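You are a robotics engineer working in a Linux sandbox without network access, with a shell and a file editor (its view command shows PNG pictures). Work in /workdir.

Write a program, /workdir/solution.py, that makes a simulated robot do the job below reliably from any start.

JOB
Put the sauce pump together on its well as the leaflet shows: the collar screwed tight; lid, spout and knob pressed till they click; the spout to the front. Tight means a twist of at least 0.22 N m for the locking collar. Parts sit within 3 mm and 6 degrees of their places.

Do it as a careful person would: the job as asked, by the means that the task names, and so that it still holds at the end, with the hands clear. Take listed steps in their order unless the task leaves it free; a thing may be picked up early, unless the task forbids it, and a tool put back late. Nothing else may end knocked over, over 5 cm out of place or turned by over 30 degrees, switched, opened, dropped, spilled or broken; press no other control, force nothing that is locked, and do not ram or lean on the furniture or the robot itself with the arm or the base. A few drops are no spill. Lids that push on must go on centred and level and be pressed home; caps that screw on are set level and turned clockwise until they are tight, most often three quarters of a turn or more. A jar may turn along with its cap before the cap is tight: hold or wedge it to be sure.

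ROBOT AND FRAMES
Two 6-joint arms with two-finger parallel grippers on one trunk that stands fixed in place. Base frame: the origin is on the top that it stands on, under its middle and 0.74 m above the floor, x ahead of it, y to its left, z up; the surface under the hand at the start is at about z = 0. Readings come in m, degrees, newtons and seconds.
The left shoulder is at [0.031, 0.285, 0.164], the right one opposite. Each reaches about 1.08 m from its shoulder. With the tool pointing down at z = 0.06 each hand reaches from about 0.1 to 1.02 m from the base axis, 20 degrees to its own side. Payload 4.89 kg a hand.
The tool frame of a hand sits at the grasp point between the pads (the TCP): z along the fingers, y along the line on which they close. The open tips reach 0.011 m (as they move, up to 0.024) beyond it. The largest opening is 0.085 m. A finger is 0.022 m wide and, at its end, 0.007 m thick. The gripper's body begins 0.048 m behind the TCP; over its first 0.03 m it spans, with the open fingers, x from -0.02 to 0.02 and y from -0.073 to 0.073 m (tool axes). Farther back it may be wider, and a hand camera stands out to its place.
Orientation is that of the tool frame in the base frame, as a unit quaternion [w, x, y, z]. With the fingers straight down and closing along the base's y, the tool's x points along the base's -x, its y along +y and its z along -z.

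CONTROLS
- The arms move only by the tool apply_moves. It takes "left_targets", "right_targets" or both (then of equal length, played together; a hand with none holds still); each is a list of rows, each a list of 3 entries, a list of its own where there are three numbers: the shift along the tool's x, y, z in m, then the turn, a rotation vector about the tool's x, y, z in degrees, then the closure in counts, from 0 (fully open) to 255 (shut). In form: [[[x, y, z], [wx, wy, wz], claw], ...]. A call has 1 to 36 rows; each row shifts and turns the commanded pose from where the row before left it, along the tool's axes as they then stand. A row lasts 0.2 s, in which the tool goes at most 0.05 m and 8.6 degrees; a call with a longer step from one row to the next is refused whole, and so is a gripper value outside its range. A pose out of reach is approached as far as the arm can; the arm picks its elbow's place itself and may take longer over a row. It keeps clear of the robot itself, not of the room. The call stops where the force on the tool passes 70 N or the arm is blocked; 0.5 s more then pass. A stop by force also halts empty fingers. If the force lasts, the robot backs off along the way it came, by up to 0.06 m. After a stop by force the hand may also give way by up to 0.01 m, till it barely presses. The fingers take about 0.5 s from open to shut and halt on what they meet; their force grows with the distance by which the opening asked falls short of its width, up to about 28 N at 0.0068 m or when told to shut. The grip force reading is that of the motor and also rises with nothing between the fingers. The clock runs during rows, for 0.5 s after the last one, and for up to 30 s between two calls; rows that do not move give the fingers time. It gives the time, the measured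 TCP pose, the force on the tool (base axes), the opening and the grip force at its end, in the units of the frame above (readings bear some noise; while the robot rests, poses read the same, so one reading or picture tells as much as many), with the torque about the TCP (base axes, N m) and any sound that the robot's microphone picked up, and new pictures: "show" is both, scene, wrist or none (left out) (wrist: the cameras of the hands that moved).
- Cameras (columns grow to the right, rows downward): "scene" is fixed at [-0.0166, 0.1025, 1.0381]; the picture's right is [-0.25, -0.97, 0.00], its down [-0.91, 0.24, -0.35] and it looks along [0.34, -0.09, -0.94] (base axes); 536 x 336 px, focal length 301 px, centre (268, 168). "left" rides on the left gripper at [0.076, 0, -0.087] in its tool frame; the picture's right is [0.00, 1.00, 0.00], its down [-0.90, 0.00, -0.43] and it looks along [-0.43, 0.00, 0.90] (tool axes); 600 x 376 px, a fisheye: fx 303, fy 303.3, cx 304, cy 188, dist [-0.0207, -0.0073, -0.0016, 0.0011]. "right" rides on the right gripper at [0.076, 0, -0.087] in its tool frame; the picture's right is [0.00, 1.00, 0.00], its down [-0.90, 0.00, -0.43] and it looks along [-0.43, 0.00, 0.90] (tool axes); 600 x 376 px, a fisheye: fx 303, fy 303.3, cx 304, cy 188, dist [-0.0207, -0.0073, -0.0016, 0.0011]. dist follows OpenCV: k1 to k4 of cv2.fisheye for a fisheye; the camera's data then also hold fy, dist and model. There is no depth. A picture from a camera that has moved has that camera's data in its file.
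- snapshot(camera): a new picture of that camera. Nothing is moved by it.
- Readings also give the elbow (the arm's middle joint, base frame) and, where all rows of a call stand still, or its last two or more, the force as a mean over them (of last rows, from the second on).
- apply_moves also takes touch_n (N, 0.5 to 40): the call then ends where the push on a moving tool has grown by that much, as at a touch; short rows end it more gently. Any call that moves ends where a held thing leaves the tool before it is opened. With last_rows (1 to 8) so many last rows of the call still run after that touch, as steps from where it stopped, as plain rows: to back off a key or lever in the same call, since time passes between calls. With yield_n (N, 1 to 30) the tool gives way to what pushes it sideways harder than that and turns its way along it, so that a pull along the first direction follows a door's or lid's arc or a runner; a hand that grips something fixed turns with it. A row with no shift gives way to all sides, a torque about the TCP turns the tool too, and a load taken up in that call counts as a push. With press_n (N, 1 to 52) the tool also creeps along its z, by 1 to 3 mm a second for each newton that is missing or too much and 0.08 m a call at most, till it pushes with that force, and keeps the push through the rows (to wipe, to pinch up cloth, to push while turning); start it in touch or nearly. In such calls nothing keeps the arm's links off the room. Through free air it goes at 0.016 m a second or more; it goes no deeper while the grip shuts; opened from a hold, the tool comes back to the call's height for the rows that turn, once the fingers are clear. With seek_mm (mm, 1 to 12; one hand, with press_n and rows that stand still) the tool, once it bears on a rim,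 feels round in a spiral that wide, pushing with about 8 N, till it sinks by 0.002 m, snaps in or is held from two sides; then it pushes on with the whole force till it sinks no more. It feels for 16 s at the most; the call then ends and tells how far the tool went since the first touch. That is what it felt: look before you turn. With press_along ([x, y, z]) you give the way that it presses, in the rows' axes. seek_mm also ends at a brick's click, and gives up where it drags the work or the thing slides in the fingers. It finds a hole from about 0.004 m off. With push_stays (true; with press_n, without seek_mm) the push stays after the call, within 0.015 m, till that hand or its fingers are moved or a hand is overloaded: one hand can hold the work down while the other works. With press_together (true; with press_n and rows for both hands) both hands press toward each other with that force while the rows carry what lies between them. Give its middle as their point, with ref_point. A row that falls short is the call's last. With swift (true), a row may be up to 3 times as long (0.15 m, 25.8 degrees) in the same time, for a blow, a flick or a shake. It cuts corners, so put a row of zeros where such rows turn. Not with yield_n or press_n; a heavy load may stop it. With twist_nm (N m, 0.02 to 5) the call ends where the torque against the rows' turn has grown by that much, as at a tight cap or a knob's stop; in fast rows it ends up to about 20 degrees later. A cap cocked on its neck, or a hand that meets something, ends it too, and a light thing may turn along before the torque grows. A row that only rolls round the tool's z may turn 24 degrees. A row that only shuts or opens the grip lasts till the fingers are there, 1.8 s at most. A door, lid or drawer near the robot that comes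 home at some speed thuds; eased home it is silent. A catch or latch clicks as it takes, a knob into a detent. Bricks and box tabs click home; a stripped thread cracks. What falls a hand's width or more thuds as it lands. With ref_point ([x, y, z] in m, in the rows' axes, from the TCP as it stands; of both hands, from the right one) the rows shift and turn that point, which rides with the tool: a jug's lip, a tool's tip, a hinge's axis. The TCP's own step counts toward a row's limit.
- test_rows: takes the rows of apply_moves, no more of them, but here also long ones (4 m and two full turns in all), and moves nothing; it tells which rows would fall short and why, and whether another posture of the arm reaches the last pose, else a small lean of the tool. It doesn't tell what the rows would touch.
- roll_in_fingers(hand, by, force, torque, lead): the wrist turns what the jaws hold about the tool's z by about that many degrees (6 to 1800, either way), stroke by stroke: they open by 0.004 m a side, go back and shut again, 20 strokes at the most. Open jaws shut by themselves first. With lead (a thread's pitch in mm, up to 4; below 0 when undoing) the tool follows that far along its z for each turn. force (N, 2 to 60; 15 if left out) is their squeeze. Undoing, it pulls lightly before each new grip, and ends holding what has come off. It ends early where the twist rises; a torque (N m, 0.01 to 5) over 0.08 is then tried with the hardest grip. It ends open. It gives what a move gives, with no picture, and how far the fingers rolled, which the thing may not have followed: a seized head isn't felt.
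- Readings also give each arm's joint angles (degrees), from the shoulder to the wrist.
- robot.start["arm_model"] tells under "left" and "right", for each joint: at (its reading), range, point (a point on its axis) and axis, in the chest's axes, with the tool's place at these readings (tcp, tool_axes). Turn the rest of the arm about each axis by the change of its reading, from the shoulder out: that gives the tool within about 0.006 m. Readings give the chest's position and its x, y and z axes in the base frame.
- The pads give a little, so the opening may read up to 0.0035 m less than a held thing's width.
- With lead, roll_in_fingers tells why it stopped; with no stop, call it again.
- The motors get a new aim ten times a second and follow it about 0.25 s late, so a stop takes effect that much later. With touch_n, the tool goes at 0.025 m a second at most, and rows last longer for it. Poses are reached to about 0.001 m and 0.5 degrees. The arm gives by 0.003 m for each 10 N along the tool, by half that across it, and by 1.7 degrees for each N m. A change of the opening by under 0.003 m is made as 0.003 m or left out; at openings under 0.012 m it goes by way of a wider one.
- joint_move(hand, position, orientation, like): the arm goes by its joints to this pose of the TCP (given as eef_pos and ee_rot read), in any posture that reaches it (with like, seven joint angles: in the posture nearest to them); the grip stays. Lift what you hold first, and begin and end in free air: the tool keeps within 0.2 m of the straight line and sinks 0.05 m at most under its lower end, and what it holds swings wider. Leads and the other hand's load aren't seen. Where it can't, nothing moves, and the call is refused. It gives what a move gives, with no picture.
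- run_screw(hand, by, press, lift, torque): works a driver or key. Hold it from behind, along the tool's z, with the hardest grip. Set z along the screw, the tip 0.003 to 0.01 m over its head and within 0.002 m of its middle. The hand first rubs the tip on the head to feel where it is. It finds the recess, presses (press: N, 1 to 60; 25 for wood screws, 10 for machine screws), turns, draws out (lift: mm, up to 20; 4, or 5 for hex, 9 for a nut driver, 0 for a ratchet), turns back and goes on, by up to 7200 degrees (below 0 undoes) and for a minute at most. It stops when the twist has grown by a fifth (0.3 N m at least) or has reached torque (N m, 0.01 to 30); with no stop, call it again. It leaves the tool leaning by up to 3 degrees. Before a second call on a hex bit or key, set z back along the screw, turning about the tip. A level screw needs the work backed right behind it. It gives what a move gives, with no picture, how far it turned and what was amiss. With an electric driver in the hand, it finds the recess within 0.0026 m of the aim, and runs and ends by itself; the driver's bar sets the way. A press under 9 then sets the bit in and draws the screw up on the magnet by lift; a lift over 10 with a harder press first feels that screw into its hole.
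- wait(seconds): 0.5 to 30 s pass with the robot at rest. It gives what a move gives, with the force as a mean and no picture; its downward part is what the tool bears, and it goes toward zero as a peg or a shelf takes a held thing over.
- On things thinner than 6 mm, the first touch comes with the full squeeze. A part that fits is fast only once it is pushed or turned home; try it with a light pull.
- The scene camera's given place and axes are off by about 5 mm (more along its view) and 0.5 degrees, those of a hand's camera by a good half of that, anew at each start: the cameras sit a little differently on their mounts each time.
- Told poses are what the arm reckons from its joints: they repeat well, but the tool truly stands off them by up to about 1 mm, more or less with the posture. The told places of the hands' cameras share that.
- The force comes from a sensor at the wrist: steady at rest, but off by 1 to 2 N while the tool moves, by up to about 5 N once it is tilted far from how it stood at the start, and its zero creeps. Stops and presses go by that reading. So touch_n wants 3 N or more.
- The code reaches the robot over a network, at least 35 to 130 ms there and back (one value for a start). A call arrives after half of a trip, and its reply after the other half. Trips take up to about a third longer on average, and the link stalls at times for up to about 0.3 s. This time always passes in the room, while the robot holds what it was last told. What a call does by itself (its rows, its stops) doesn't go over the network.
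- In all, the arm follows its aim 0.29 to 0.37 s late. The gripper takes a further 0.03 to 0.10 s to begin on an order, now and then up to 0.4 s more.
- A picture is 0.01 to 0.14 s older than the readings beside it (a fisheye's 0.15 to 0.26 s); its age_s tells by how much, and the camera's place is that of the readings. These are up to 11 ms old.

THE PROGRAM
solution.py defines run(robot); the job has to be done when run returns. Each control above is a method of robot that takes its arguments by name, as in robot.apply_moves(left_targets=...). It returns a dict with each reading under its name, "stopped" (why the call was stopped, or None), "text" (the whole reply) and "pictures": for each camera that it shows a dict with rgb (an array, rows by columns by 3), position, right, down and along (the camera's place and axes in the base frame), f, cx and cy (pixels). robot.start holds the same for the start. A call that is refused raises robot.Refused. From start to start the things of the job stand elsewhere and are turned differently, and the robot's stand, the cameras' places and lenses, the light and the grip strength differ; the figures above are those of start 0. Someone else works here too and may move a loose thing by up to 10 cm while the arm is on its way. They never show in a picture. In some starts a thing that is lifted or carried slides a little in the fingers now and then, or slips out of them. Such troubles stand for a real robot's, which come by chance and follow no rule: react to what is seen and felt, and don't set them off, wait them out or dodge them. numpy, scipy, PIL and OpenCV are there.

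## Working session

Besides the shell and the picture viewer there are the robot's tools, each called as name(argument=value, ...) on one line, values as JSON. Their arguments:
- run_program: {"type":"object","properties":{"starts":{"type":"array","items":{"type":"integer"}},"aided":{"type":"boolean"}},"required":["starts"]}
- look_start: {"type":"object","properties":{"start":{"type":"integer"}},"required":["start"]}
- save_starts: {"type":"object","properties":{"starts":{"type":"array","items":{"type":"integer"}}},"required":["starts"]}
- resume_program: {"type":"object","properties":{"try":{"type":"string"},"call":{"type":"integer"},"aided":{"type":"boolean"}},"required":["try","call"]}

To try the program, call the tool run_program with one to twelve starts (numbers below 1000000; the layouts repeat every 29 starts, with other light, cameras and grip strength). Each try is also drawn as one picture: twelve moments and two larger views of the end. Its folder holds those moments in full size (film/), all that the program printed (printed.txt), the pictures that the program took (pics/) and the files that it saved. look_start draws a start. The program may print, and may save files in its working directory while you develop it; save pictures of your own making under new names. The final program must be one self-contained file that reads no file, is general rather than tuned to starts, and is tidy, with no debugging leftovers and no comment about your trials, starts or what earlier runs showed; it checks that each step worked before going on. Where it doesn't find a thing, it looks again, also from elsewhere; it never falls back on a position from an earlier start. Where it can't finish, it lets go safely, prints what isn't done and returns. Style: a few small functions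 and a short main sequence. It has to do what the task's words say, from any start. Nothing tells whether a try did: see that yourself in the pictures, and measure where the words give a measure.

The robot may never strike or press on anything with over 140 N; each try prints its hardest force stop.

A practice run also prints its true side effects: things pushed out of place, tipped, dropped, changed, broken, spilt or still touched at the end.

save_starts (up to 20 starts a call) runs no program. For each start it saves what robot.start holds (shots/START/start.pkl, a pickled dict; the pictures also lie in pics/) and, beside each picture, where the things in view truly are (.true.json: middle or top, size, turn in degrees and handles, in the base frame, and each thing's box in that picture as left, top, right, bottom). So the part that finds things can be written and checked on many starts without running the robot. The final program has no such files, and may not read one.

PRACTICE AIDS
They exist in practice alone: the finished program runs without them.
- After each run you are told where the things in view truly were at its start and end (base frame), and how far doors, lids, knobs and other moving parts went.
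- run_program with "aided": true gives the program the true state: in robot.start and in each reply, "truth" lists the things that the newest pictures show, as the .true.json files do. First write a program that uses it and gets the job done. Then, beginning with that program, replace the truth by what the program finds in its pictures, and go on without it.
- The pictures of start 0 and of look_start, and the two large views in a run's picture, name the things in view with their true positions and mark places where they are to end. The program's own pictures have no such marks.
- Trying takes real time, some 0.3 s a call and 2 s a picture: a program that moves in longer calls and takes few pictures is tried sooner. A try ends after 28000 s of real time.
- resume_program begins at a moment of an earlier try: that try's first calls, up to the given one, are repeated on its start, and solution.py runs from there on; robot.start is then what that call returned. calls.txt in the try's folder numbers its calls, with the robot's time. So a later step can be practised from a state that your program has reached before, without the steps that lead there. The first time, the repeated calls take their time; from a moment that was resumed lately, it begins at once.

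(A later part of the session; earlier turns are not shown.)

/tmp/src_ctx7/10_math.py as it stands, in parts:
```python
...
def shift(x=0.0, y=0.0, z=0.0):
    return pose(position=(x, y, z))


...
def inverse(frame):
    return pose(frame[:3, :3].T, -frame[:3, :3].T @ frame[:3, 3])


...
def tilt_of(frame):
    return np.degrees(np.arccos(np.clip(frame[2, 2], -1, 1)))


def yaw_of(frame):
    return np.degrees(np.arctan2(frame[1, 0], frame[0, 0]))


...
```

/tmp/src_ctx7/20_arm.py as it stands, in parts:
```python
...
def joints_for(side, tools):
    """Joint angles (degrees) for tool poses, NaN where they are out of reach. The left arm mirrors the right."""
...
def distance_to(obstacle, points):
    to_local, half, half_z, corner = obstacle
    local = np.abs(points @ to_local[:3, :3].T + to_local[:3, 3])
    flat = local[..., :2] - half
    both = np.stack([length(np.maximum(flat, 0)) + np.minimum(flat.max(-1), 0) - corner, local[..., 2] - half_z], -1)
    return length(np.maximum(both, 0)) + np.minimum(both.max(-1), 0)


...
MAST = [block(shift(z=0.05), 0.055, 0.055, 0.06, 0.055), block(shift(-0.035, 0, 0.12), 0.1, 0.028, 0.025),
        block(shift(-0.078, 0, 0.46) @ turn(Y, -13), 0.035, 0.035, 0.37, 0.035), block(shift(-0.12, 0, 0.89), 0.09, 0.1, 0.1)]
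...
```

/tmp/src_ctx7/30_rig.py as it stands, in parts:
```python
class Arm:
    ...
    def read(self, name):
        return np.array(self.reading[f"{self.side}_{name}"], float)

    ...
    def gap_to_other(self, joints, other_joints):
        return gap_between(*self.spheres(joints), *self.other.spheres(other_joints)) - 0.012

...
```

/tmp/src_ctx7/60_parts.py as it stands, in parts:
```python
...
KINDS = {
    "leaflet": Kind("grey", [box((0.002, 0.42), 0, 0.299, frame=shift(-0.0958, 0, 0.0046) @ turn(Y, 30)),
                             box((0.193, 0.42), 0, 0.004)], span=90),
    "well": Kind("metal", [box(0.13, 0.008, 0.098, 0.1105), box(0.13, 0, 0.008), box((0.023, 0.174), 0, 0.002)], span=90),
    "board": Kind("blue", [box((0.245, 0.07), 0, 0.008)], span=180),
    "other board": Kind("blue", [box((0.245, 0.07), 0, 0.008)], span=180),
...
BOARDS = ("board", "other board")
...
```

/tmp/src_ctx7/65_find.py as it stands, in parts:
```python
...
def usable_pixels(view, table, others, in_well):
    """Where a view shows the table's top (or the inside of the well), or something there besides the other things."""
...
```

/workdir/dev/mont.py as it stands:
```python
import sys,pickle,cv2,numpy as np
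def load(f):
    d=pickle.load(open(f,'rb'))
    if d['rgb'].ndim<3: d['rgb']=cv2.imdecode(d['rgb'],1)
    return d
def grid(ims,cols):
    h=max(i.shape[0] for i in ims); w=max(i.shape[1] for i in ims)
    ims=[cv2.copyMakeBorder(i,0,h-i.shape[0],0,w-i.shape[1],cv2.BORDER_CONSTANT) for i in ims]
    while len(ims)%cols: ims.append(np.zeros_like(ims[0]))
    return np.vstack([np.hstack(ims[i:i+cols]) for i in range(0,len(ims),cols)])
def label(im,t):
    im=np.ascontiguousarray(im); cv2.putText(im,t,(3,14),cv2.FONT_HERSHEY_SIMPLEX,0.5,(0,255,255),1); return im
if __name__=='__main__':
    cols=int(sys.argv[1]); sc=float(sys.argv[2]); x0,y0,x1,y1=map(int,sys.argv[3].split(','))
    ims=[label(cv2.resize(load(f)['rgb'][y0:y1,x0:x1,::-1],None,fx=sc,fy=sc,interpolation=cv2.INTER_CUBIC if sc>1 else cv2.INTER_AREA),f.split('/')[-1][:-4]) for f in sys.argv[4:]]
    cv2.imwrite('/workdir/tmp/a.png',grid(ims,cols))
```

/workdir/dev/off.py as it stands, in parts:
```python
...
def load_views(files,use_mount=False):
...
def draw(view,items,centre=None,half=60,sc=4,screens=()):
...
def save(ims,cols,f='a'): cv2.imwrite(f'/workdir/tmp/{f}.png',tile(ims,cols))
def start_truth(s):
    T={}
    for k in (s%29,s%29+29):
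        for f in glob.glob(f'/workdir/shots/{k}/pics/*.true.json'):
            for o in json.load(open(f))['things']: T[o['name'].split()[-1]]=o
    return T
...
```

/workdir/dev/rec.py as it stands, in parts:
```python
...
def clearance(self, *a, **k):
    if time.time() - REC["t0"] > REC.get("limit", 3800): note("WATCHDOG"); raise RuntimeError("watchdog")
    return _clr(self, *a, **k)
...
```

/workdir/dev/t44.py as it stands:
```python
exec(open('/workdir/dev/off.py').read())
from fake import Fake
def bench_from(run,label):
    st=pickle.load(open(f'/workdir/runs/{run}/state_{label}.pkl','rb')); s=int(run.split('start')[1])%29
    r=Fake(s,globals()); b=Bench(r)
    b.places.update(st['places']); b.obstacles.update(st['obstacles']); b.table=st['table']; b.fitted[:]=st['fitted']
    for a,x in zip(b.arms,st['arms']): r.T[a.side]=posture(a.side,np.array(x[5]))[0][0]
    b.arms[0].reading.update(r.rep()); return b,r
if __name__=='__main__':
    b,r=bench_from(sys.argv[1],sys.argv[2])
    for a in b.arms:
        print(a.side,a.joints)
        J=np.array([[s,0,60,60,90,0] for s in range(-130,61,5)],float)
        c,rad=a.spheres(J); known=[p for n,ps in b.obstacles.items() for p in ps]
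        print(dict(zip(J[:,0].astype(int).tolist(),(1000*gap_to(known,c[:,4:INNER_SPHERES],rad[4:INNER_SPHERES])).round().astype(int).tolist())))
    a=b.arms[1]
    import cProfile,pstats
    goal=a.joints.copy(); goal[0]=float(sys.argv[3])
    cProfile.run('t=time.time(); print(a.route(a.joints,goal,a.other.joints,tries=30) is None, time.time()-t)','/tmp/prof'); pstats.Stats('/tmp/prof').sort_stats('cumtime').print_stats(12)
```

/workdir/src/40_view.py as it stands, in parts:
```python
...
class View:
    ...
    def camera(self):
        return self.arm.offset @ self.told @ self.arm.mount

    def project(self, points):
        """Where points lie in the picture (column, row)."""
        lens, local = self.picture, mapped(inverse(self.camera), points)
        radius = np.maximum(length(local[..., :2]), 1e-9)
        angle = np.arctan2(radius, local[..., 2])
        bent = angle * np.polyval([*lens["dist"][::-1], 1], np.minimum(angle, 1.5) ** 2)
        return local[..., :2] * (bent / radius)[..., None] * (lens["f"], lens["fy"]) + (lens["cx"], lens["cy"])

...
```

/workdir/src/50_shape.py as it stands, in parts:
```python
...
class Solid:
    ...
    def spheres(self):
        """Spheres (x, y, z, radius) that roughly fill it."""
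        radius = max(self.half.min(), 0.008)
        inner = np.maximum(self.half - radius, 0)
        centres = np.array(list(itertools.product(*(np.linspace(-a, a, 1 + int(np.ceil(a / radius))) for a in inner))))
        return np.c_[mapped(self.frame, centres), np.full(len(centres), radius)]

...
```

```bash
cd /workdir; grep -v "  view" runs/042_start120/log.txt | awk '/fit_part barrel/{f=1} /STATE barrel/{f=0} f' | cut -c1-200 | head -70; grep -v "  view" runs/042_start123/log.txt | grep -B25 -A12 "> press_with_tips" | cut -c1-220
```

```text
  348 > fit_part barrel
  348 > locate see_barrel
  352   #82 l {'left_': 12} c 0 tcp [331.1 260.6 144.2] F [ 0.1  0.3 -0.3] Tz 0.01 o 85.0 q6 -114.1 | 
  360   #84 l {'left_': 22} c 0 tcp [325.7 282.4 145.2] F [-1.3 -0.9  0.8] Tz 0.05 o 85.0 q6 0.8 | 
  361 search barrel 2 0.52 [344.9 282.3  48.1] t0.1 y-1 TRUE [345. 282.  48.] t0 y33.0 foot 0.0
  362 plan barrel ('left', 'hand tilt', 0, 'held', '[ -0.    0.  105.5] t180.0 y-180', 0.016)
  364   #86 l {'left_': 6} c 0 tcp [344.5 282.7 161.4] F [-0.2  0.5 -0.9] Tz -0.01 o 85.0 q6 0.6 | 
  366 still_there True TRUE [345. 282.  48.] t0 y33.0 foot 0.0
  367   #88 l {'left_': 3} c 82 tcp [344.5 282.7 161.4] F [-0.3  0.3 -0.4] Tz -0.01 o 58.4 q6 0.6 | 
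  368   #89 l {'left_': 3} c 82 tcp [344.8 281.6 161. ] F [-0.3  0.1 -0.1] Tz 0.0 o 58.4 q6 0.4 | 
  371   #90 l {'left_': 13, 'touch': 6} c 82 tcp [345.  283.1 106.5] F [ 0.1  0.2 -0.3] Tz 0.02 o 58.4 q6 0.0 | 
  373   #91 l {'left_': 3} c 255 tcp [345.2 283.  106.7] F [-0.2  0.2  2.6] Tz 0.01 o 41.2 q6 0.1 | 
  375   #92 l {'left_': 8} c 255 tcp [344.2 282.9 161.1] F [ 0.4  0.2 -0.2] Tz -0.01 o 0.0 q6 0.0 | stopped in row 8 (left hand): the held thing left the tool; the commanded pose is now the measured o
  375 TROUBLE fit_part the barrel is not in the left hand
  377   #93 l {'left_': 3} c 225 tcp [344.2 283.  161.1] F [ 0.8 -0.1 -0.2] Tz -0.01 o 10.1 q6 0.0 | 
  379   #94 l {'left_': 6} c 225 tcp [344.  283.  211.1] F [0.1 0.8 0.2] Tz -0.01 o 10.1 q6 0.0 | 
  381   #95 l {'left_': 3} c 0 tcp [344. 283. 211.] F [0.  0.6 0.6] Tz -0.01 o 85.0 q6 0.0 | 
  381 > fit_part barrel
  381 > locate see_barrel
  384   #96 l {'left_': 7} c 0 tcp [329.1 307.2 343.4] F [0.3 0.1 0.4] Tz -0.01 o 85.0 q6 -2.6 | 
  386 search barrel 1 0.44 [372.5 228.   18.6] t86.6 y-63 TRUE [373. 229.  19.] t87 y27.0 foot -0.004
  390   #98 l {'left_': 11} c 0 tcp [396.3 221.3 115.3] F [ 0.1  1.1 -0.4] Tz 0.0 o 85.0 q6 -4.4 | 
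  397   #100 l {'left_': 23} c 0 tcp [367.8 210.4 116.2] F [ 0.5 -0.6  0.5] Tz 0.02 o 85.0 q6 104.4 | 
  399 search barrel 2 0.58 [372.6 228.5  18.4] t86.4 y-63 TRUE [373. 229.  19.] t87 y27.0 foot -0.004
  399 plan barrel ('left', 'hand tilt', 11, 'held', '[-92.7  -0.   38.3] t105.0 y-0', 0.016)
  404   #102 l {'left_': 13} c 0 tcp [395.8 182.8  90.2] F [ 1.8 -0.6 -0.4] Tz 0.03 o 85.0 q6 138.5 | 
  405 still_there True TRUE [373. 229.  19.] t87 y27.0 foot -0.004
  407   #104 l {'left_': 3} c 82 tcp [395.8 182.9  90.2] F [1.8 0.1 0. ] Tz 0.05 o 58.4 q6 138.9 | 
  408   #105 l {'left_': 3} c 82 tcp [395.8 182.9  90.2] F [ 1.4 -0.1  0.2] Tz 0.03 o 58.4 q6 138.4 | 
  411   #106 l {'left_': 14, 'touch': 6} c 82 tcp [396.3 183.   34.4] F [ 1.2  0.6 -0.1] Tz 0.04 o 58.4 q6 138.4 | 
  413   #107 l {'left_': 3} c 255 tcp [396.3 183.2  34.4] F [ 1.4 -0.3  0.2] Tz 0.04 o 40.3 q6 138.1 | 
  415   #108 l {'left_': 8} c 255 tcp [395.7 183.2  82.4] F [ 1.1  0.1 -0.3] Tz 0.0 o 0.0 q6 138.0 | stopped in row 6 (left hand): the held thing left the tool; the commanded pose is now the measured 
  415 TROUBLE fit_part the barrel is not in the left hand
  417   #109 l {'left_': 3} c 225 tcp [395.7 183.2  82.2] F [1.1 0.5 0. ] Tz 0.0 o 10.1 q6 138.0 | 
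  419   #110 l {'left_': 7} c 225 tcp [395.4 183.3 149.8] F [ 1.1  0.  -0.6] Tz 0.0 o 10.1 q6 138.1 | 
  420   #111 l {'left_': 3} c 0 tcp [395.4 183.2 149.8] F [ 0.6 -0.3 -0.6] Tz -0.02 o 85.0 q6 138.1 | 
  420 > fit_part barrel
  420 > locate see_barrel
  424   #112 l {'left_': 10} c 0 tcp [418.  311.2 289.6] F [ 1.1 -0.1  0.3] Tz -0.01 o 85.0 q6 163.5 | 
  426 search barrel 1 0.51 [372.3 229.8  18.5] t86.6 y-63 TRUE [371. 229.  19.] t87 y27.0 foot -0.004
  430   #114 l {'left_': 10} c 0 tcp [350.3 242.5 115.1] F [ 1.1 -0.2  0.3] Tz 0.0 o 85.0 q6 158.3 | 
  440   #116 l {'left_': 35} c 0 tcp [359.6 216.9 116.9] F [-0.4 -1.   0.4] Tz 0.02 o 85.0 q6 70.4 | 
  442 search barrel 2 0.64 [371.4 229.4  17.7] t86.6 y-63 TRUE [371. 229.  19.] t87 y27.0 foot -0.004
  442 plan barrel ('left', 'hand tilt', 12, 'held', '[-92.7   0.   38.3] t105.0 y-0', 0.016)
  447   #118 l {'left_': 19} c 0 tcp [394.6 183.6  88.6] F [ 0.6  0.  -0.1] Tz 0.01 o 85.0 q6 138.8 | 
  448 still_there True TRUE [371. 229.  19.] t87 y27.0 foot -0.004
  450   #120 l {'left_': 3} c 82 tcp [394.6 183.6  88.6] F [ 0.6 -0.2 -0.3] Tz 0.0 o 58.4 q6 138.8 | 
  451   #121 l {'left_': 3} c 82 tcp [394.6 183.7  88.6] F [0.8 0.7 0.1] Tz 0.03 o 58.4 q6 138.4 | 
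  455   #122 l {'left_': 13, 'touch': 6} c 82 tcp [394.8 183.4  34.1] F [ 1.3 -0.5  0. ] Tz 0.02 o 58.4 q6 138.4 | 
  458   #123 l {'left_': 3} c 255 tcp [394.7 183.4  34.1] F [1.4 0.6 0.5] Tz 0.01 o 40.3 q6 138.1 | 
  462   #124 l {'left_': 8} c 255 tcp [394.7 183.7  89.6] F [ 1.3  0.2 -1.3] Tz 0.0 o 40.3 q6 138.2 | 
  467   #125 r {'right': 9} c 0 tcp [134.3 -23.3 367.2] F [ 1.1  0.3 -1.8] Tz -0.02 o 85.0 q6 79.0 | 
  480   #126 l {'left_': 32} c 255 tcp [314.  -39.8 237.4] F [2.1 1.7 0.3] Tz -0.06 o 40.3 q6 50.4 | 
  480 > measure_held held_barrel
  486   #128 r {'right': 11} c 0 tcp [248.7 -51.1 219.8] F [ 0.   0.2 -1.9] Tz -0.06 o 85.0 q6 57.6 | 
  488 best_fit 2 [307.8 -50.8 137.9] t0.2 y-120 -> [306.4 -50.5 137.1] t0.6 y-120 0.52 ['TRUE [308. -50. 185.] t1 y-29.0 foot 0.137']
  488 best_fit 2 [307.8 -50.8 137.9] t0.2 y-120 -> [306.4 -50.5 137.1] t0.6 y-120 0.52 ['TRUE [308. -50. 185.] t1 y-29.0 foot 0.137']
  491   #130 l {'left_': 3} c 255 tcp [314.2 -39.8 239.4] F [ 2.4  3.  -0.5] Tz -0.04 o 40.3 q6 50.8 | 
  493   #131 l {'left_': 3} c 255 tcp [314.8 -40.8 239.5] F [ 2.3  2.1 -0.5] Tz -0.08 o 40.3 q6 51.0 | 
  496   #132 l {'left_': 27, 'touch': 6} c 255 tcp [314.6 -40.5 223.2] F [ 1.9  2.7 -0.6] Tz 0.01 o 40.3 q6 50.9 | stopped in row 6 (left hand): the force on the tool changed by as much as was asked; 
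  500   #133 l {'left_': 23, 'touch': 6} c 255 tcp [314.3 -40.2 201.2] F [ 0.9  2.8 -0.1] Tz -0.02 o 40.3 q6 51.1 | stopped in row 7 (left hand): the force on the tool changed by as much as was asked;
  547   #134 l {'left_': 4, 'press': [-0.96, 0.01, 0.27], 'seek_': 4} c 255 tcp [313.6 -37.7 143.1] F [ 8.5 -9.2  4.8] Tz 0.07 o 40.3 q6 43.4 | the left tool went since the first touch: [-0.001, 0.002
  550   #135 l {'left_': 3, 'touch': 6} c 255 tcp [313.4 -37.7 141.9] F [ 8.3 -9.3  5.2] Tz 0.1 o 40.3 q6 43.5 | 
  550 lower True -1.0
  552   #136 l {'left_': 3} c 94 tcp [313.4 -37.8 141.5] F [2.2 2.4 1.4] Tz -0.03 o 54.0 q6 43.6 | 
  554   #137 l {'left_': 8} c 94 tcp [352.3  30.9 160.2] F [1.8 2.  1.4] Tz -0.02 o 54.0 q6 28.1 | 
  555   #138 l {'left_': 3} c 0 tcp [352.3  30.9 160.1] F [1.8 2.4 1.9] Tz 0.01 o 85.0 q6 28.0 | 
  555 > inspect on_barrel
  557   #139 r {'right': 3} c 0 tcp [259.6 -50.2 229.6] F [ 0.1  0.3 -2.5] Tz -0.1 o 85.0 q6 55.5 | 
  565   #141 l {'left_': 36} c 0 tcp [337.   -1.6 234.7] F [ 2.2  1.9 -1. ] Tz 0.01 o 84.8 q6 -76.7 | 
  940   #270 r {'right': 3} c 91 tcp [307.2 249.7 154.9] F [-0.4  0.   0.3] Tz -0.04 o 54.9 q6 -80.2 | 
  943   #271 r {'right': 3} c 255 tcp [307.5 249.9 155.2] F [0.7 4.3 0.5] Tz -0.05 o 51.5 q6 -80.2 | 
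  959   #272 r {'right': 23, 'twist': 0.3} c 255 tcp [306.3 250.8 153.5] F [-2.7  4.5  2.4] Tz 0.02 o 51.2 q6 80.3 | 
  962   #273 r {'right': 3} c 64 tcp [306.3 250.9 153.5] F [-0.7 -0.2  0.6] Tz -0.04 o 63.7 q6 80.4 | 
  967   #274 r {'right': 23} c 64 tcp [307.4 249.7 155. ] F [-0.1  0.4  0.4] Tz -0.06 o 63.7 q6 -80.1 | 
  968   #275 r {'right': 3} c 64 tcp [307.4 249.7 155. ] F [-0.2  0.4  0.4] Tz -0.06 o 63.7 q6 -80.1 | 
  969   #276 r {'right': 3} c 91 tcp [307.5 249.7 155. ] F [-0.1  0.4  0.1] Tz -0.06 o 54.9 q6 -80.1 | 
  972   #277 r {'right': 3} c 255 tcp [307.6 250.  155.3] F [0.5 4.1 2. ] Tz -0.03 o 52.8 q6 -80.1 | 
  990   #278 r {'right': 23, 'twist': 0.3} c 255 tcp [306.2 251.2 153.9] F [-1.1  6.3  4.4] Tz -0.02 o 52.8 q6 80.0 | 
  995   #279 r {'right': 3} c 64 tcp [306.2 251.2 153.8] F [0.1 0.  0.1] Tz -0.05 o 63.7 q6 80.1 | 
 1004   #280 r {'right': 23} c 64 tcp [307.7 249.7 154.5] F [-0.5  0.6  0.6] Tz -0.05 o 63.7 q6 -80.4 | 
 1005   #281 r {'right': 3} c 64 tcp [307.7 249.7 154.5] F [-0.5  0.5  0.6] Tz -0.05 o 63.7 q6 -80.3 | 
 1006   #282 r {'right': 3} c 91 tcp [307.7 249.7 154.5] F [-0.5  0.6  0.7] Tz -0.05 o 54.3 q6 -80.3 | 
 1010   #283 r {'right': 3} c 255 tcp [307.9 249.8 154.8] F [0.6 4.5 0.5] Tz -0.03 o 52.8 q6 -80.3 | 
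 1022   #284 r {'right': 23, 'twist': 0.3} c 255 tcp [306.3 250.4 153.5] F [0.1 0.8 1. ] Tz -0.41 o 52.5 q6 45.9 | stopped in row 19 (right hand): the torque grew by the amount asked; the commanded pose is now the measur
 1026   #285 r {'right': 3} c 255 tcp [306.3 250.4 153.5] F [-0.5 -1.5  1.4] Tz 0.4 o 52.5 q6 45.8 | 
 1027   #286 r {'right': 3} c 64 tcp [306.3 250.4 153.5] F [0.  0.3 1. ] Tz -0.04 o 64.5 q6 46.8 | 
 1032   #287 r {'right': 18} c 64 tcp [306.2 250.3 155. ] F [-0.1  0.4  1. ] Tz -0.05 o 64.5 q6 -79.9 | 
 1034   #288 r {'right': 7} c 64 tcp [306.4 250.3 230.1] F [0.  0.3 0. ] Tz -0.05 o 64.5 q6 -79.9 | 
 1035   #289 r {'right': 3} c 0 tcp [306.4 250.3 230.1] F [ 0.   0.5 -0.1] Tz -0.05 o 85.0 q6 -79.9 | 
 1035 > inspect on_collar
 1038   #290 r {'right': 9} c 0 tcp [334.1 234.8 221.8] F [-1.2 -0.6  0.2] Tz -0.14 o 85.0 q6 -110.1 | 
 1045   #292 r {'right': 25} c 0 tcp [292.9 223.6 220.5] F [ 1.9  1.1 -1.2] Tz 0.01 o 85.0 q6 -1.1 | 
 1046 best_fit 2 [308.1 250.  115. ] t0.0 y0 -> [307.5 250.8 113.8] t1.4 y0 0.5 ['TRUE [307. 251. 127.] t0 y-100.0 foot 0.115']
 1046 STATE screwed call 293 MB 435
 1046 > press_with_tips tips
 1049   #294 r {'right': 8} c 0 tcp [308.2 249.7 258. ] F [0.1 0.1 0.3] Tz -0.05 o 85.0 q6 -1.5 | 
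 1050   #295 r {'right': 3} c 0 tcp [307.3 250.9 257.9] F [-0.5  0.3  0.6] Tz -0.03 o 85.0 q6 -1.2 | 
 1051   #296 r {'right': 3} c 237 tcp [307.3 250.9 257.9] F [-0.5  0.2  0.4] Tz -0.03 o 6.8 q6 -1.2 | 
 1054   #297 r {'right': 16, 'touch': 4} c 237 tcp [307.7 250.9 225.7] F [0.  0.1 1.7] Tz -0.02 o 6.8 q6 -1.2 | stopped in row 14 (right hand): the force on the tool changed by as much as was asked; the commanded pose no
 1056   #298 r {'right': 3} c 237 tcp [307.7 250.4 225.6] F [-0.1  0.3  4.7] Tz -0.03 o 6.8 q6 -1.2 | 
 1059   #299 r {'right': 3} c 237 tcp [307.8 250.7 225.6] F [-0.4  0.   7.2] Tz -0.03 o 6.8 q6 -1.2 | 
 1061   #300 r {'right': 3} c 237 tcp [307.9 250.9 225.5] F [-0.5 -0.2  8.9] Tz -0.04 o 6.8 q6 -1.2 | 
 1064   #301 r {'right': 3} c 237 tcp [308.  250.6 225.4] F [-0.8  0.2 12.6] Tz -0.04 o 6.8 q6 -1.3 | 
 1066   #302 r {'right': 3} c 237 tcp [308.2 251.1 225.4] F [-0.8 -0.5 14.8] Tz -0.04 o 6.8 q6 -1.3 | 
 1069   #303 r {'right': 3} c 237 tcp [308.5 251.2 225.4] F [-1.1 -0.3 18.4] Tz -0.05 o 6.8 q6 -1.3 | 
 1071   #304 r {'right': 3} c 237 tcp [307.5 251.1 225.3] F [-0.4 -0.3 20.4] Tz -0.04 o 6.8 q6 -1.2 | 
 1074   #305 r {'right': 3} c 237 tcp [307.6 251.1 225.2] F [-1.3 -0.4 22.6] Tz -0.05 o 6.8 q6 -1.3 | 
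```

```bash
cd /workdir; grep -v "  view" runs/042_start123/log.txt | awk '/fit_part spout/{f=1} /STATE spout/{f=0} f' | cut -c1-330 | tail -52; grep -v "  view\|  #" runs/042_start126/log.txt | cut -c1-200 | sed -n 76,84p; ls runs/042_start126 | grep -n see_ball | tail -8
```

```text
 1243 search spout 2 0.57 [115.3  36.8   9.9] t90.0 y-151 TRUE [115.  37.  10.] t98 y160.0 foot -0.013
 1244 plan spout ('right', 'hand tilt', 6, 'held', '[ 7.   0.  14.9] t90.0 y90', 0.016)
 1247   #371 r {'right': 16} c 0 tcp [158.4  43.7  83.8] F [0.6 0.3 0.9] Tz -0.03 o 85.0 q6 -55.3 | 
 1249 still_there True TRUE [115.  37.  10.] t98 y160.0 foot -0.013
 1250   #373 r {'right': 3} c 123 tcp [158.4  43.7  83.8] F [0.5 0.2 0.8] Tz -0.03 o 43.9 q6 -55.3 | 
 1251   #374 r {'right': 3} c 123 tcp [158.4  43.7  83.8] F [0.4 0.4 0.7] Tz -0.03 o 43.9 q6 -55.3 | 
 1253   #375 r {'right': 13, 'touch': 6} c 123 tcp [158.3  44.1  29.9] F [ 0.8 -0.2  0.7] Tz 0.02 o 43.9 q6 -55.9 | 
 1255   #376 r {'right': 3} c 255 tcp [158.1  44.1  30. ] F [-0.6  0.1  1.4] Tz 0.0 o 27.6 q6 -55.9 | 
 1257   #377 r {'right': 8} c 255 tcp [158.7  43.8  84.9] F [-0.6  0.3  0. ] Tz -0.04 o 27.6 q6 -56.0 | 
 1267   #378 r {'right': 28} c 255 tcp [301.2 236.5 224.8] F [ 1.8  1.6 -3.7] Tz -0.01 o 27.6 q6 -0.1 | 
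 1267 > measure_held held_spout
 1281   #380 l {'left_': 26} c 0 tcp [356.  297.3 304.2] F [-0.3  2.1  3.2] Tz 0.18 o 85.0 q6 -160.8 | 
 1283 best_fit 2 [308.7 249.4 217.8] t0.1 y150 -> [309.7 251.6 219.3] t0.2 y150 0.44 ['TRUE [273. 273. 241.] t8 y-121.0 foot 0.217']
 1283 best_fit 2 [308.7 249.4 217.8] t0.1 y150 -> [307.7 248.4 219.1] t7.9 y149 0.5 ['TRUE [273. 273. 241.] t8 y-121.0 foot 0.217']
 1289   #382 l {'left_': 13} c 0 tcp [463.  388.4 366.9] F [-1.7  0.8  1.1] Tz -0.01 o 85.0 q6 -160.6 | 
 1291   #383 r {'right': 3} c 255 tcp [299.6 235.4 222.8] F [ 2.3  1.5 -3.7] Tz 0.06 o 27.6 q6 -0.1 | 
 1294   #384 r {'right': 3} c 255 tcp [299.8 234.3 223.5] F [ 2.1  2.  -3.6] Tz 0.01 o 27.6 q6 -0.4 | 
 1298   #385 r {'right': 9, 'touch': 6} c 255 tcp [299.8 234.2 209.4] F [ 1.8  2.4 -3.1] Tz -0.05 o 27.6 q6 -0.4 | stopped in row 7 (right hand): the force on the tool changed by as much as was asked; the commanded pose now lies on the row's line, as far along as the tool got
 1301   #386 r {'right': 5, 'touch': 6} c 255 tcp [299.8 234.2 209.7] F [ 3.   3.  -1.2] Tz 0.02 o 27.6 q6 -0.1 | stopped in row 3 (right hand): the force on the tool changed by as much as was asked; the commanded pose now lies on the row's line, as far along as the tool got
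 1353   #387 r {'right': 4, 'press': [1.0, 0.0, -0.01], 'seek_': 4} c 255 tcp [299.4 233.8 209.3] F [2.8 3.6 6. ] Tz -0.04 o 27.6 q6 -0.1 | the right tool went since the first touch: [-0.0001, -0.0006, -0.0002]
 1356   #388 r {'right': 5, 'touch': 6} c 255 tcp [299.2 234.  208.8] F [ 2.4  2.7 -2.3] Tz 0.0 o 27.6 q6 -0.5 | stopped in row 3 (right hand): the force on the tool changed by as much as was asked; the commanded pose now lies on the row's line, as far along as the tool got
 1356 lower False 9.8
 1359   #389 r {'right': 3} c 255 tcp [299.9 233.8 223.3] F [ 2.3  2.4 -4.3] Tz -0.05 o 27.6 q6 -0.5 | 
 1362   #390 r {'right': 3} c 255 tcp [299.6 234.9 223.1] F [ 2.2  2.6 -4.3] Tz -0.04 o 27.6 q6 -0.3 | 
 1362 > measure_held held_spout
 1372   #392 l {'left_': 13} c 0 tcp [355.5 297.6 304.4] F [-0.6  2.5  2.3] Tz 0.23 o 85.0 q6 -160.9 | 
 1374 best_fit 2 [308.2 250.  217.6] t0.1 y150 -> [307.8 248.6 217.1] t0.5 y150 0.44 ['TRUE [272. 271. 239.] t4 y-121.0 foot 0.217']
 1374 best_fit 2 [308.2 250.  217.6] t0.1 y150 -> [306.6 246.8 216.7] t4.7 y149 0.48 ['TRUE [272. 271. 239.] t4 y-121.0 foot 0.217']
 1381   #394 r {'right': 8} c 255 tcp [307.6 236.5 222. ] F [ 1.   2.  -3.3] Tz 0.06 o 27.6 q6 4.6 | 
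 1381 > measure_held held_spout
 1386   #396 l {'left_': 3} c 0 tcp [355.4 298.3 303.2] F [-0.6  2.5  3.2] Tz 0.22 o 85.0 q6 -161.2 | 
 1387 best_fit 2 [307.4 250.7 216.7] t0.3 y-180 -> [307.6 251.2 217.6] t0.2 y-180 0.48 ['TRUE [265. 252. 240.] t0 y-90.0 foot 0.218']
 1388 best_fit 2 [307.4 250.7 216.7] t0.3 y-180 -> [307.7 251.2 217.7] t0.1 y-180 0.48 ['TRUE [265. 252. 240.] t0 y-90.0 foot 0.218']
 1392   #398 r {'right': 3} c 255 tcp [308.6 235.  221.8] F [ 1.   1.8 -4. ] Tz 0.06 o 27.6 q6 5.1 | 
 1394   #399 r {'right': 3} c 255 tcp [307.4 235.  223.2] F [ 2.1  1.5 -3.8] Tz 0.22 o 27.6 q6 4.4 | 
 1398   #400 r {'right': 9, 'touch': 6} c 255 tcp [307.3 235.1 201.4] F [ 1.2  1.6 -4.4] Tz 0.07 o 27.6 q6 4.4 | stopped in row 8 (right hand): the force on the tool changed by as much as was asked; the commanded pose now lies on the row's line, as far along as the tool got
 1402   #401 r {'right': 4, 'touch': 6} c 255 tcp [307.1 234.9 198.2] F [ 1.   1.6 -0.4] Tz 0.06 o 27.6 q6 4.5 | 
 1402 lower True 0.4
 1406   #402 r {'right': 3} c 255 tcp [306.9 235.  197.9] F [0.6 1.6 2.9] Tz 0.04 o 27.6 q6 4.6 | 
 1410   #403 r {'right': 3} c 255 tcp [307.4 234.9 197.1] F [0.3 1.8 5.8] Tz 0.08 o 27.6 q6 4.7 | 
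 1413   #404 r {'right': 3} c 255 tcp [307.1 234.9 196.6] F [0.6 1.6 7.7] Tz 0.07 o 27.6 q6 4.7 | 
 1416   #405 r {'right': 3} c 255 tcp [307.1 234.9 196.1] F [ 0.6  2.  10.8] Tz 0.11 o 27.6 q6 4.8 | 
 1420   #406 r {'right': 3} c 255 tcp [306.9 235.2 192.3] F [1.1 1.9 5.6] Tz 0.1 o 27.6 q6 4.7 | heard: snap
 1423   #407 r {'right': 3} c 255 tcp [307.3 234.9 192.1] F [0.4 2.  9. ] Tz 0.1 o 27.6 q6 4.8 | 
 1427   #408 r {'right': 3} c 255 tcp [307.  234.9 192. ] F [ 0.7  2.  13.2] Tz 0.09 o 27.6 q6 4.8 | 
 1431   #409 r {'right': 3} c 135 tcp [306.9 234.9 192. ] F [ 1.3  1.8 -2.9] Tz 0.1 o 40.3 q6 4.8 | 
 1432   #410 r {'right': 8} c 135 tcp [306.1 194.  187.7] F [ 1.6  2.1 -2.9] Tz 0.13 o 40.3 q6 5.2 | the right forearm leant on something, up to 46 N / hardest press of base, trunk or arm so far: 37 N / stops so far: 1 / stopped in row 5 (right hand): the arm was blocked (forearm on something outside); the commanded pose is now 
 1434   #411 r {'right': 3} c 0 tcp [305.9 194.  187.6] F [ 1.4  2.3 -3.1] Tz 0.12 o 85.0 q6 5.2 | the right forearm leant on something, up to 5 N / hardest press of base, trunk or arm so far: 37 N / stops so far: 1
 1434 > inspect on_spout
 1436   #412 l {'left_': 3} c 0 tcp [347.2 289.4 330. ] F [-0.3  0.9  2.1] Tz 0.08 o 85.0 q6 -157.1 | the right forearm leant on something, up to 6 N / hardest press of base, trunk or arm so far: 37 N / stops so far: 1
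 1442   #414 r {'right': 20} c 0 tcp [293.2 196.3 330.5] F [ 2.3  0.4 -0.3] Tz 0.16 o 85.0 q6 -18.2 | hardest press of base, trunk or arm so far: 37 N / stops so far: 1
 1443 best_fit 2 [307.1 249.6 188. ] t0.5 y180 -> [306.3 249.9 186.3] t1.6 y179 0.49 ['TRUE [264. 251. 209.] t1 y-91.0 foot 0.187']
 1165 search ball 10 0.22 [ 93.9 483.1   8.1] t0.0 y-0 TRUE [416. 178.   8.] t30 y-11.0 foot -0.005
 1203 search ball 12 0.4 [417.7 176.    7.9] t0.0 y-0 TRUE [416. 178.   8.] t30 y-11.0 foot -0.005
 1216 search ball 2 0.6 [416.3 177.6   7.5] t0.0 y-0 TRUE [416. 178.   8.] t30 y-11.0 foot -0.005
 1218 plan ball ('left', 'hand tilt', 5, 'held', '[-7.1  1.3 28.1] t174.7 y169', 0.008)
 1227 still_there True TRUE [416. 178.   8.] t30 y-11.0 foot -0.005
 1242 lower True -1.3
 1246 > check_ball peek_ball
 1249 STATE ball call 333 MB 591
 1249 > fit_part spring
145:v127_see_ball.pkl
146:v128_see_ball.pkl
147:v129_see_ball.pkl
148:v130_see_ball.pkl
149:v131_see_ball.pkl
150:v132_see_ball.pkl
151:v133_see_ball.pkl
152:v134_see_ball.pkl
```

```bash
cd /workdir; grep -n "^41[01] \|^409 " runs/042_start123/calls.txt | cut -c1-600; cat > dev/t57.py <<'E'
exec(open('/workdir/dev/t44.py').read().split("if __name__")[0])
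b,r=bench_from('042_start123','ring')
a=b.arms[1]
fs=sorted(glob.glob('/workdir/runs/042_start123/v*_on_spout.pkl'))
d=load(fs[0]); print({k:v for k,v in d['state'].items() if 'joint' in k or 'elbow' in k or 'pos' in k or 'rot' in k})
a.reading.update(d['state'])
T=a.tool
for dy in (0.04,0.02,0,-0.02,-0.04):
    q=joints_for('right',shift(0,dy,0)@T); c,rad=a.spheres(q)
    print(dy,q.round(1),a.clearance(q))
    for n,ps in b.obstacles.items():
        g=np.min([distance_to(p,c[0])-rad for p in ps],0)
        if g[4:].min()<0.03: print('   ',n,g[4:].argmin()+4,g[4:].min().round(4))
    for i,p in enumerate(MAST):
        g=distance_to(p,c[0])-rad; print('    mast',i,g[4:].argmin()+4,g[4:].min().round(4))
q=a.joints; c,rad=a.spheres(q); print(np.c_[c[0],rad][:50].round(3))
print(a.gap_to_other(q,a.other.joints))
E
python3 dev/t57.py
```

```text
409:409 975.2 s apply_moves
410:410 976.8 s apply_moves
411:411 978.8 s apply_moves
{'left_eef_pos': [0.3475, 0.2893, 0.3304], 'left_ee_rot': [0.129, 0.871, 0.361, -0.307], 'left_joint angles': [-16.5, -13.8, 0.0, 103.9, 54.7, 72.5, -157.1], 'left_elbow': [-0.0357, 0.3841, 0.577], 'right_eef_pos': [0.3055, 0.1941, 0.1888], 'right_ee_rot': [0.526, -0.481, 0.474, 0.517], 'right_joint angles': [39.2, 49.1, 0.0, 113.3, 260.3, 39.5, 5.2], 'right_elbow': [0.305, -0.2112, 0.4419], "left joints allow a turn about the tool's z of": [10.0, -330.0], "right joints allow a turn about the tool's z of": [170.0, -180.0]}
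0.04 [ 43.1  50.8 107.5 255.7  43.4   4.4] [-0.0015]
    table 41 -0.0015
    well 121 0.0183
    knob 41 0.0269
    lid 121 0.0184
    mast 0 13 0.1547
    mast 1 15 0.1504
    mast 2 16 0.1184
    mast 3 20 0.3423
0.02 [ 41.2  49.9 110.5 258.   41.6   4.8] [-0.0014]
    table 41 -0.0014
    mast 0 13 0.1563
    mast 1 14 0.1538
    mast 2 15 0.1248
    mast 3 20 0.3423
0 [ 39.2  49.1 113.3 260.4  39.6   5.2] [-0.0013]
    table 41 -0.0013
    mast 0 13 0.158
    mast 1 14 0.156
    mast 2 15 0.1302
    mast 3 20 0.3434
-0.02 [ 37.1  48.4 116.1 262.8  37.4   5.7] [-0.0012]
    table 41 -0.0012
    mast 0 12 0.1584
    mast 1 14 0.1584
    mast 2 15 0.136
    mast 3 20 0.3457
-0.04 [ 34.7  47.7 118.7 265.2  35.1   6.3] [-0.0011]
    table 41 -0.0011
    mast 0 12 0.1585
    mast 1 14 0.1609
    mast 2 14 0.1418
    mast 3 20 0.3492
[[ 0.06  -0.42   0.044  0.072]
 [ 0.06  -0.42   0.091  0.072]
 [ 0.06  -0.42   0.137  0.072]
 [ 0.06  -0.42   0.184  0.072]
 [ 0.06  -0.42   0.164  0.066]
 [ 0.04  -0.395  0.164  0.066]
 [ 0.02  -0.37   0.164  0.066]
 [-0.001 -0.346  0.164  0.066]
 [-0.021 -0.321  0.164  0.066]
 [-0.041 -0.296  0.164  0.066]
 [-0.027 -0.313  0.164  0.086]
 [-0.002 -0.293  0.192  0.086]
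 [ 0.023 -0.272  0.22   0.086]
 [ 0.047 -0.252  0.247  0.086]
 [ 0.072 -0.232  0.275  0.086]
 [ 0.097 -0.212  0.303  0.086]
 [ 0.122 -0.191  0.331  0.086]
 [ 0.147 -0.171  0.359  0.086]
 [ 0.172 -0.151  0.387  0.086]
 [ 0.197 -0.13   0.414  0.086]
 [ 0.222 -0.11   0.442  0.086]
 [ 0.208 -0.093  0.442  0.07 ]
 [ 0.233 -0.124  0.442  0.07 ]
 [ 0.258 -0.155  0.442  0.07 ]
 [ 0.284 -0.186  0.442  0.07 ]
 [ 0.309 -0.217  0.442  0.07 ]
 [ 0.309 -0.217  0.442  0.056]
 [ 0.319 -0.209  0.401  0.056]
 [ 0.329 -0.2    0.359  0.056]
 [ 0.34  -0.192  0.318  0.056]
 [ 0.35  -0.184  0.276  0.056]
 [ 0.36  -0.175  0.235  0.056]
 [ 0.37  -0.167  0.193  0.056]
 [ 0.38  -0.159  0.152  0.056]
 [ 0.391 -0.15   0.11   0.056]
 [ 0.401 -0.142  0.069  0.056]
 [ 0.41  -0.154  0.069  0.05 ]
 [ 0.387 -0.125  0.069  0.05 ]
 [ 0.363 -0.096  0.069  0.05 ]
 [ 0.34  -0.067  0.069  0.05 ]
 [ 0.316 -0.038  0.069  0.05 ]
 [ 0.318 -0.036  0.049  0.05 ]
 [ 0.314 -0.04   0.088  0.05 ]
 [ 0.31  -0.043  0.128  0.05 ]
 [ 0.305 -0.047  0.168  0.05 ]
 [ 0.305 -0.067  0.166  0.046]
 [ 0.305 -0.034  0.169  0.046]
 [ 0.305 -0.002  0.172  0.046]
 [ 0.305  0.03   0.174  0.046]
 [ 0.306  0.063  0.177  0.046]]
[0.0792]
```

View /workdir/runs/042_start123/film.png

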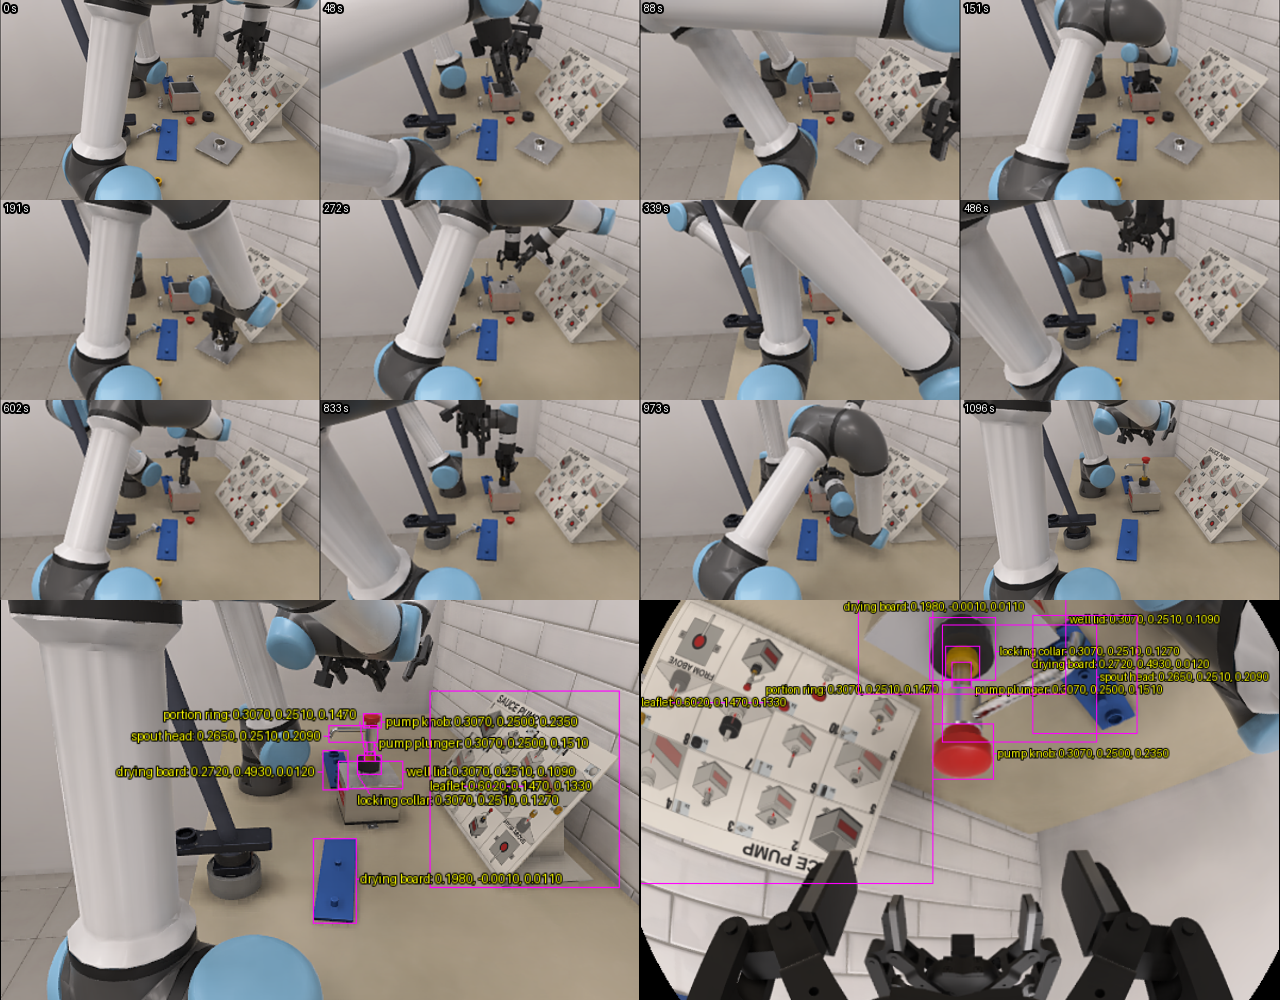

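```bash
cd /workdir; grep -l "leant" runs/03[2-9]*/log.txt runs/04*/log.txt; cat > dev/t58.py <<'E'
exec(open('/workdir/dev/off.py').read())
run=sys.argv[1]; c=np.array(eval(sys.argv[2])); name=sys.argv[3]
fs=sorted(glob.glob(f'/workdir/runs/{run}/v*.pkl'))[int(sys.argv[4]):int(sys.argv[5])]
ims=[]
st=pickle.load(open(f'/workdir/runs/{run}/state_survey.pkl','rb'))
for f in fs:
    v=load_views([f],True)[0]
    p=v.project(c[None])[0]
    if not(0<p[0]<600 and 0<p[1]<376) or (c-v.camera[:3,3])@v.camera[:3,2]<0: continue
    others={k:x for k,x in st['places'].items() if k!=name and k not in BOARDS}
    u=usable_pixels(v,st['table'],others,False)
    a=draw(v,[],c,40,3)
    keep=v.picture['rgb']; v.picture['rgb']=np.dstack([u*120,v.colours[KINDS[name].colour],v.free*120]).astype(np.uint8); b=draw(v,[],c,40,3)
    ims+=[a,b]
print(len(ims)//2); save(ims[:30],6)
E
python3 dev/t58.py 042_start126 "(0.416,0.178,0.008)" ball 0 41
```

```text
runs/037_start74/log.txt
runs/042_start123/log.txt
26
```

View /workdir/tmp/a.png

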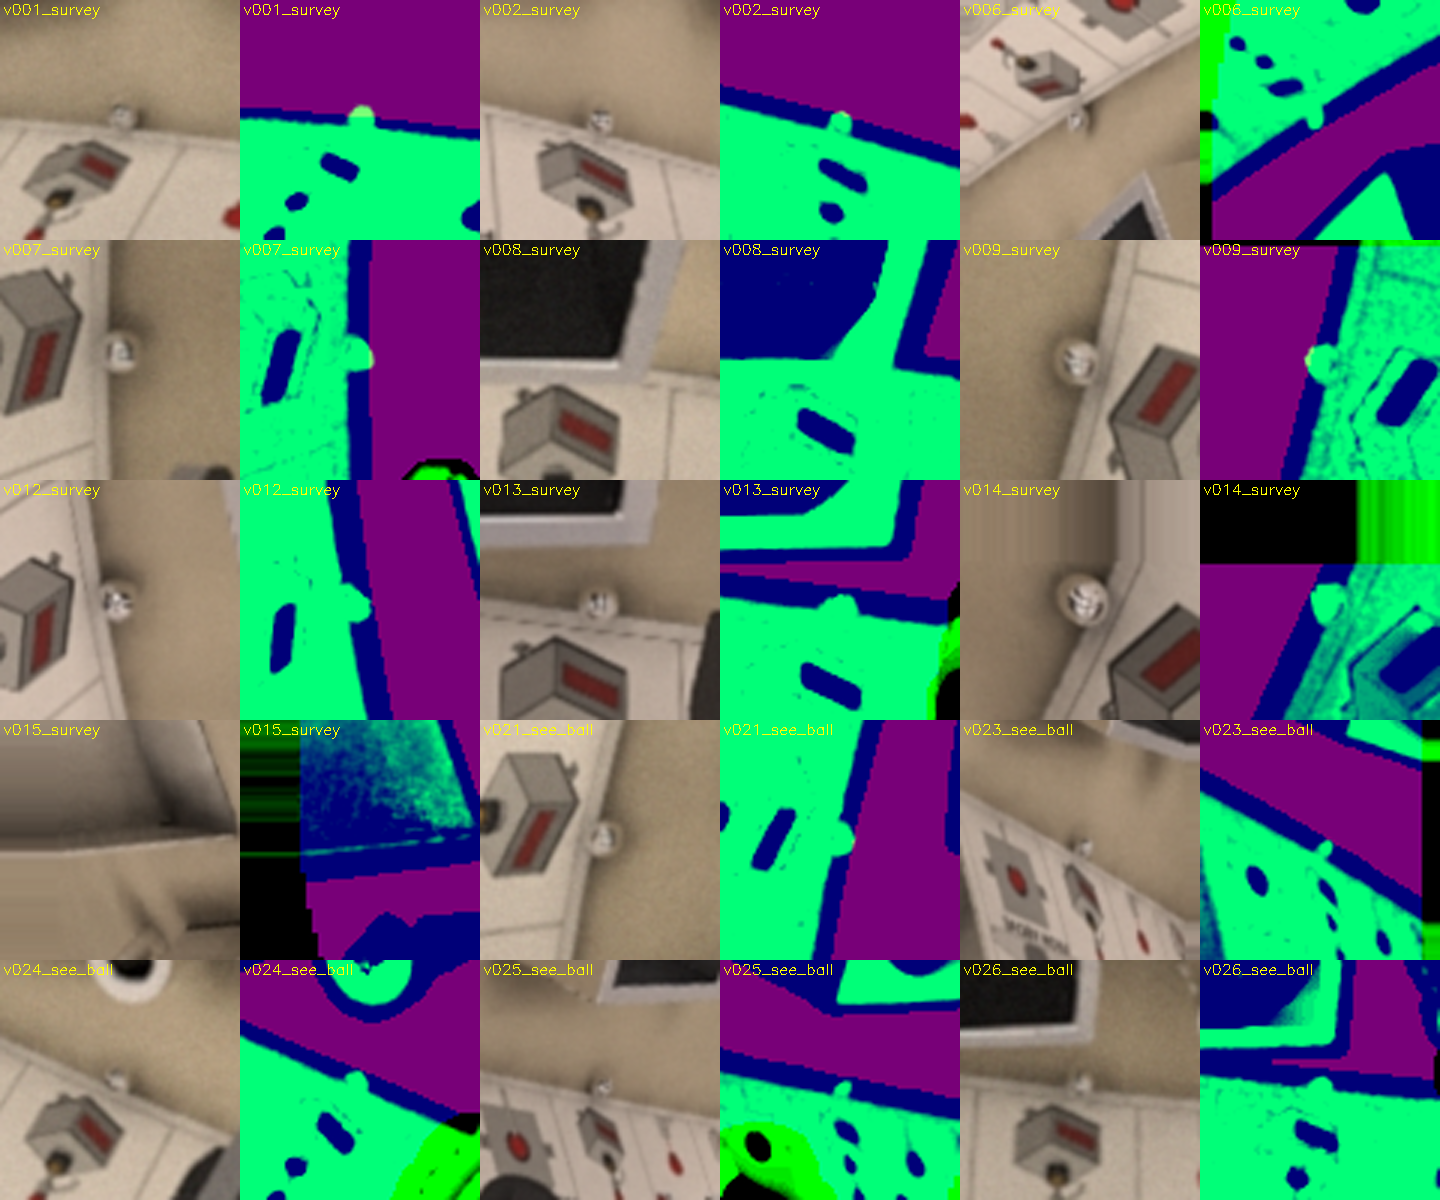

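```bash
cd /workdir; cat > dev/t59.py <<'E'
exec(open('/workdir/dev/off.py').read())
for d in sorted(glob.glob('/workdir/runs/03[5-9]*')+glob.glob('/workdir/runs/04*')):
    try: st=pickle.load(open(d+'/state_survey.pkl','rb'))
    except Exception: continue
    T=start_truth(int(d.split('start')[1])).get('leaflet'); P=st['places']['leaflet']
    if T: 
        print(d[-12:],((inverse(P)@np.r_[T['centre'][:2],0,1])[:3]*1000).round(1),round(P[2,3]*1000,1),round(yaw_of(P)-T['yaw']-90,1),round(tilt_of(P),1))
st=pickle.load(open('/workdir/runs/042_start126/state_survey.pkl','rb'))
V=load_views([glob.glob(f'/workdir/runs/042_start126/v{n:03d}_*')[0] for n in (2,7,9,12,13,14)],True)
save([draw(v,[(KINDS['leaflet'].shape,st['places']['leaflet'])],None,sc=1) for v in V],2)
E
python3 dev/t59.py
```

```text
/035_start10 [-2.5  0.8 -0.2] 0.2 -1.0 0.1
/035_start14 [ 0.8 -0.8 -0.6] 0.6 0.3 0.4
/035_start15 [ 1.8  0.5 -1.3] 1.3 -0.5 0.3
/035_start16 [ 0.6 -1.1 -0.4] 0.4 0.1 0.4
/035_start17 [0.3 0.2 0.2] -0.2 -0.1 0.1
/035_start18 [ 1.8 -0.1 -2.7] 2.7 0.3 0.1
s/035_start2 [ 2.1  0.1 -1.1] 1.1 -0.2 0.3
/035_start20 [0.3 1.1 1.5] -1.5 0.2 0.2
s/035_start4 [ 0.5 -0.3 -1.3] 1.3 0.2 0.3
/037_start61 [-0.6  0.1  0.8] -0.8 0.1 0.3
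/037_start63 [ 1.7 -3.5 -0.9] 1.0 0.0 0.5
/037_start72 [-2.3 -0.8  1.5] -1.5 0.1 0.2
/037_start74 [-0.6 -0.7  0.1] -0.1 -0.1 0.1
/037_start77 [ 2.   1.4 -1.3] 1.3 -0.5 0.3
/037_start79 [ 0.6 -0.8 -0.2] 0.2 -0.2 0.3
/037_start80 [-1.8  2.7  1.6] -1.6 -0.5 0.3
/037_start81 [ 0.7 -0.4 -0.7] 0.7 0.5 0.2
040_start103 [ 4.2 -0.3 -0.9] 1.0 -0.6 0.4
/040_start60 [-0.3 -0.2 -1.8] 1.8 0.4 0.4
/040_start82 [ 3.3 -0.5 -1.9] 1.9 0.0 0.1
/040_start83 [ 1.1  0.9 -0.5] 0.5 -0.1 0.4
/040_start84 [-0.2 -1.5  0.3] -0.3 -0.5 0.2
/040_start85 [ 1.7  1.3 -0.8] 0.8 -0.5 0.4
/040_start86 [-0.1  0.7 -0.2] 0.2 -0.0 0.1
/040_start87 [ 1.4  0.3 -0.9] 0.9 -0.4 0.2
042_start117 [-1.1  0.5  0. ] -0.0 -0.1 0.1
042_start118 [ 0.6  1.1 -1. ] 1.0 -0.1 0.2
042_start120 [0.3 0.3 0.3] -0.3 0.4 0.2
042_start122 [-2.2 -0.9  2.4] -2.4 0.1 0.4
042_start123 [ 0.1 -0.6 -0.3] 0.3 0.0 0.3
042_start124 [ 0.1 41.6 -1.8] 1.7 0.1 0.2
042_start125 [ 0.1 -0.3 -0.2] 0.2 -0.6 0.3
042_start126 [ 0.9  1.7 -1.8] 1.8 -0.4 0.2
```

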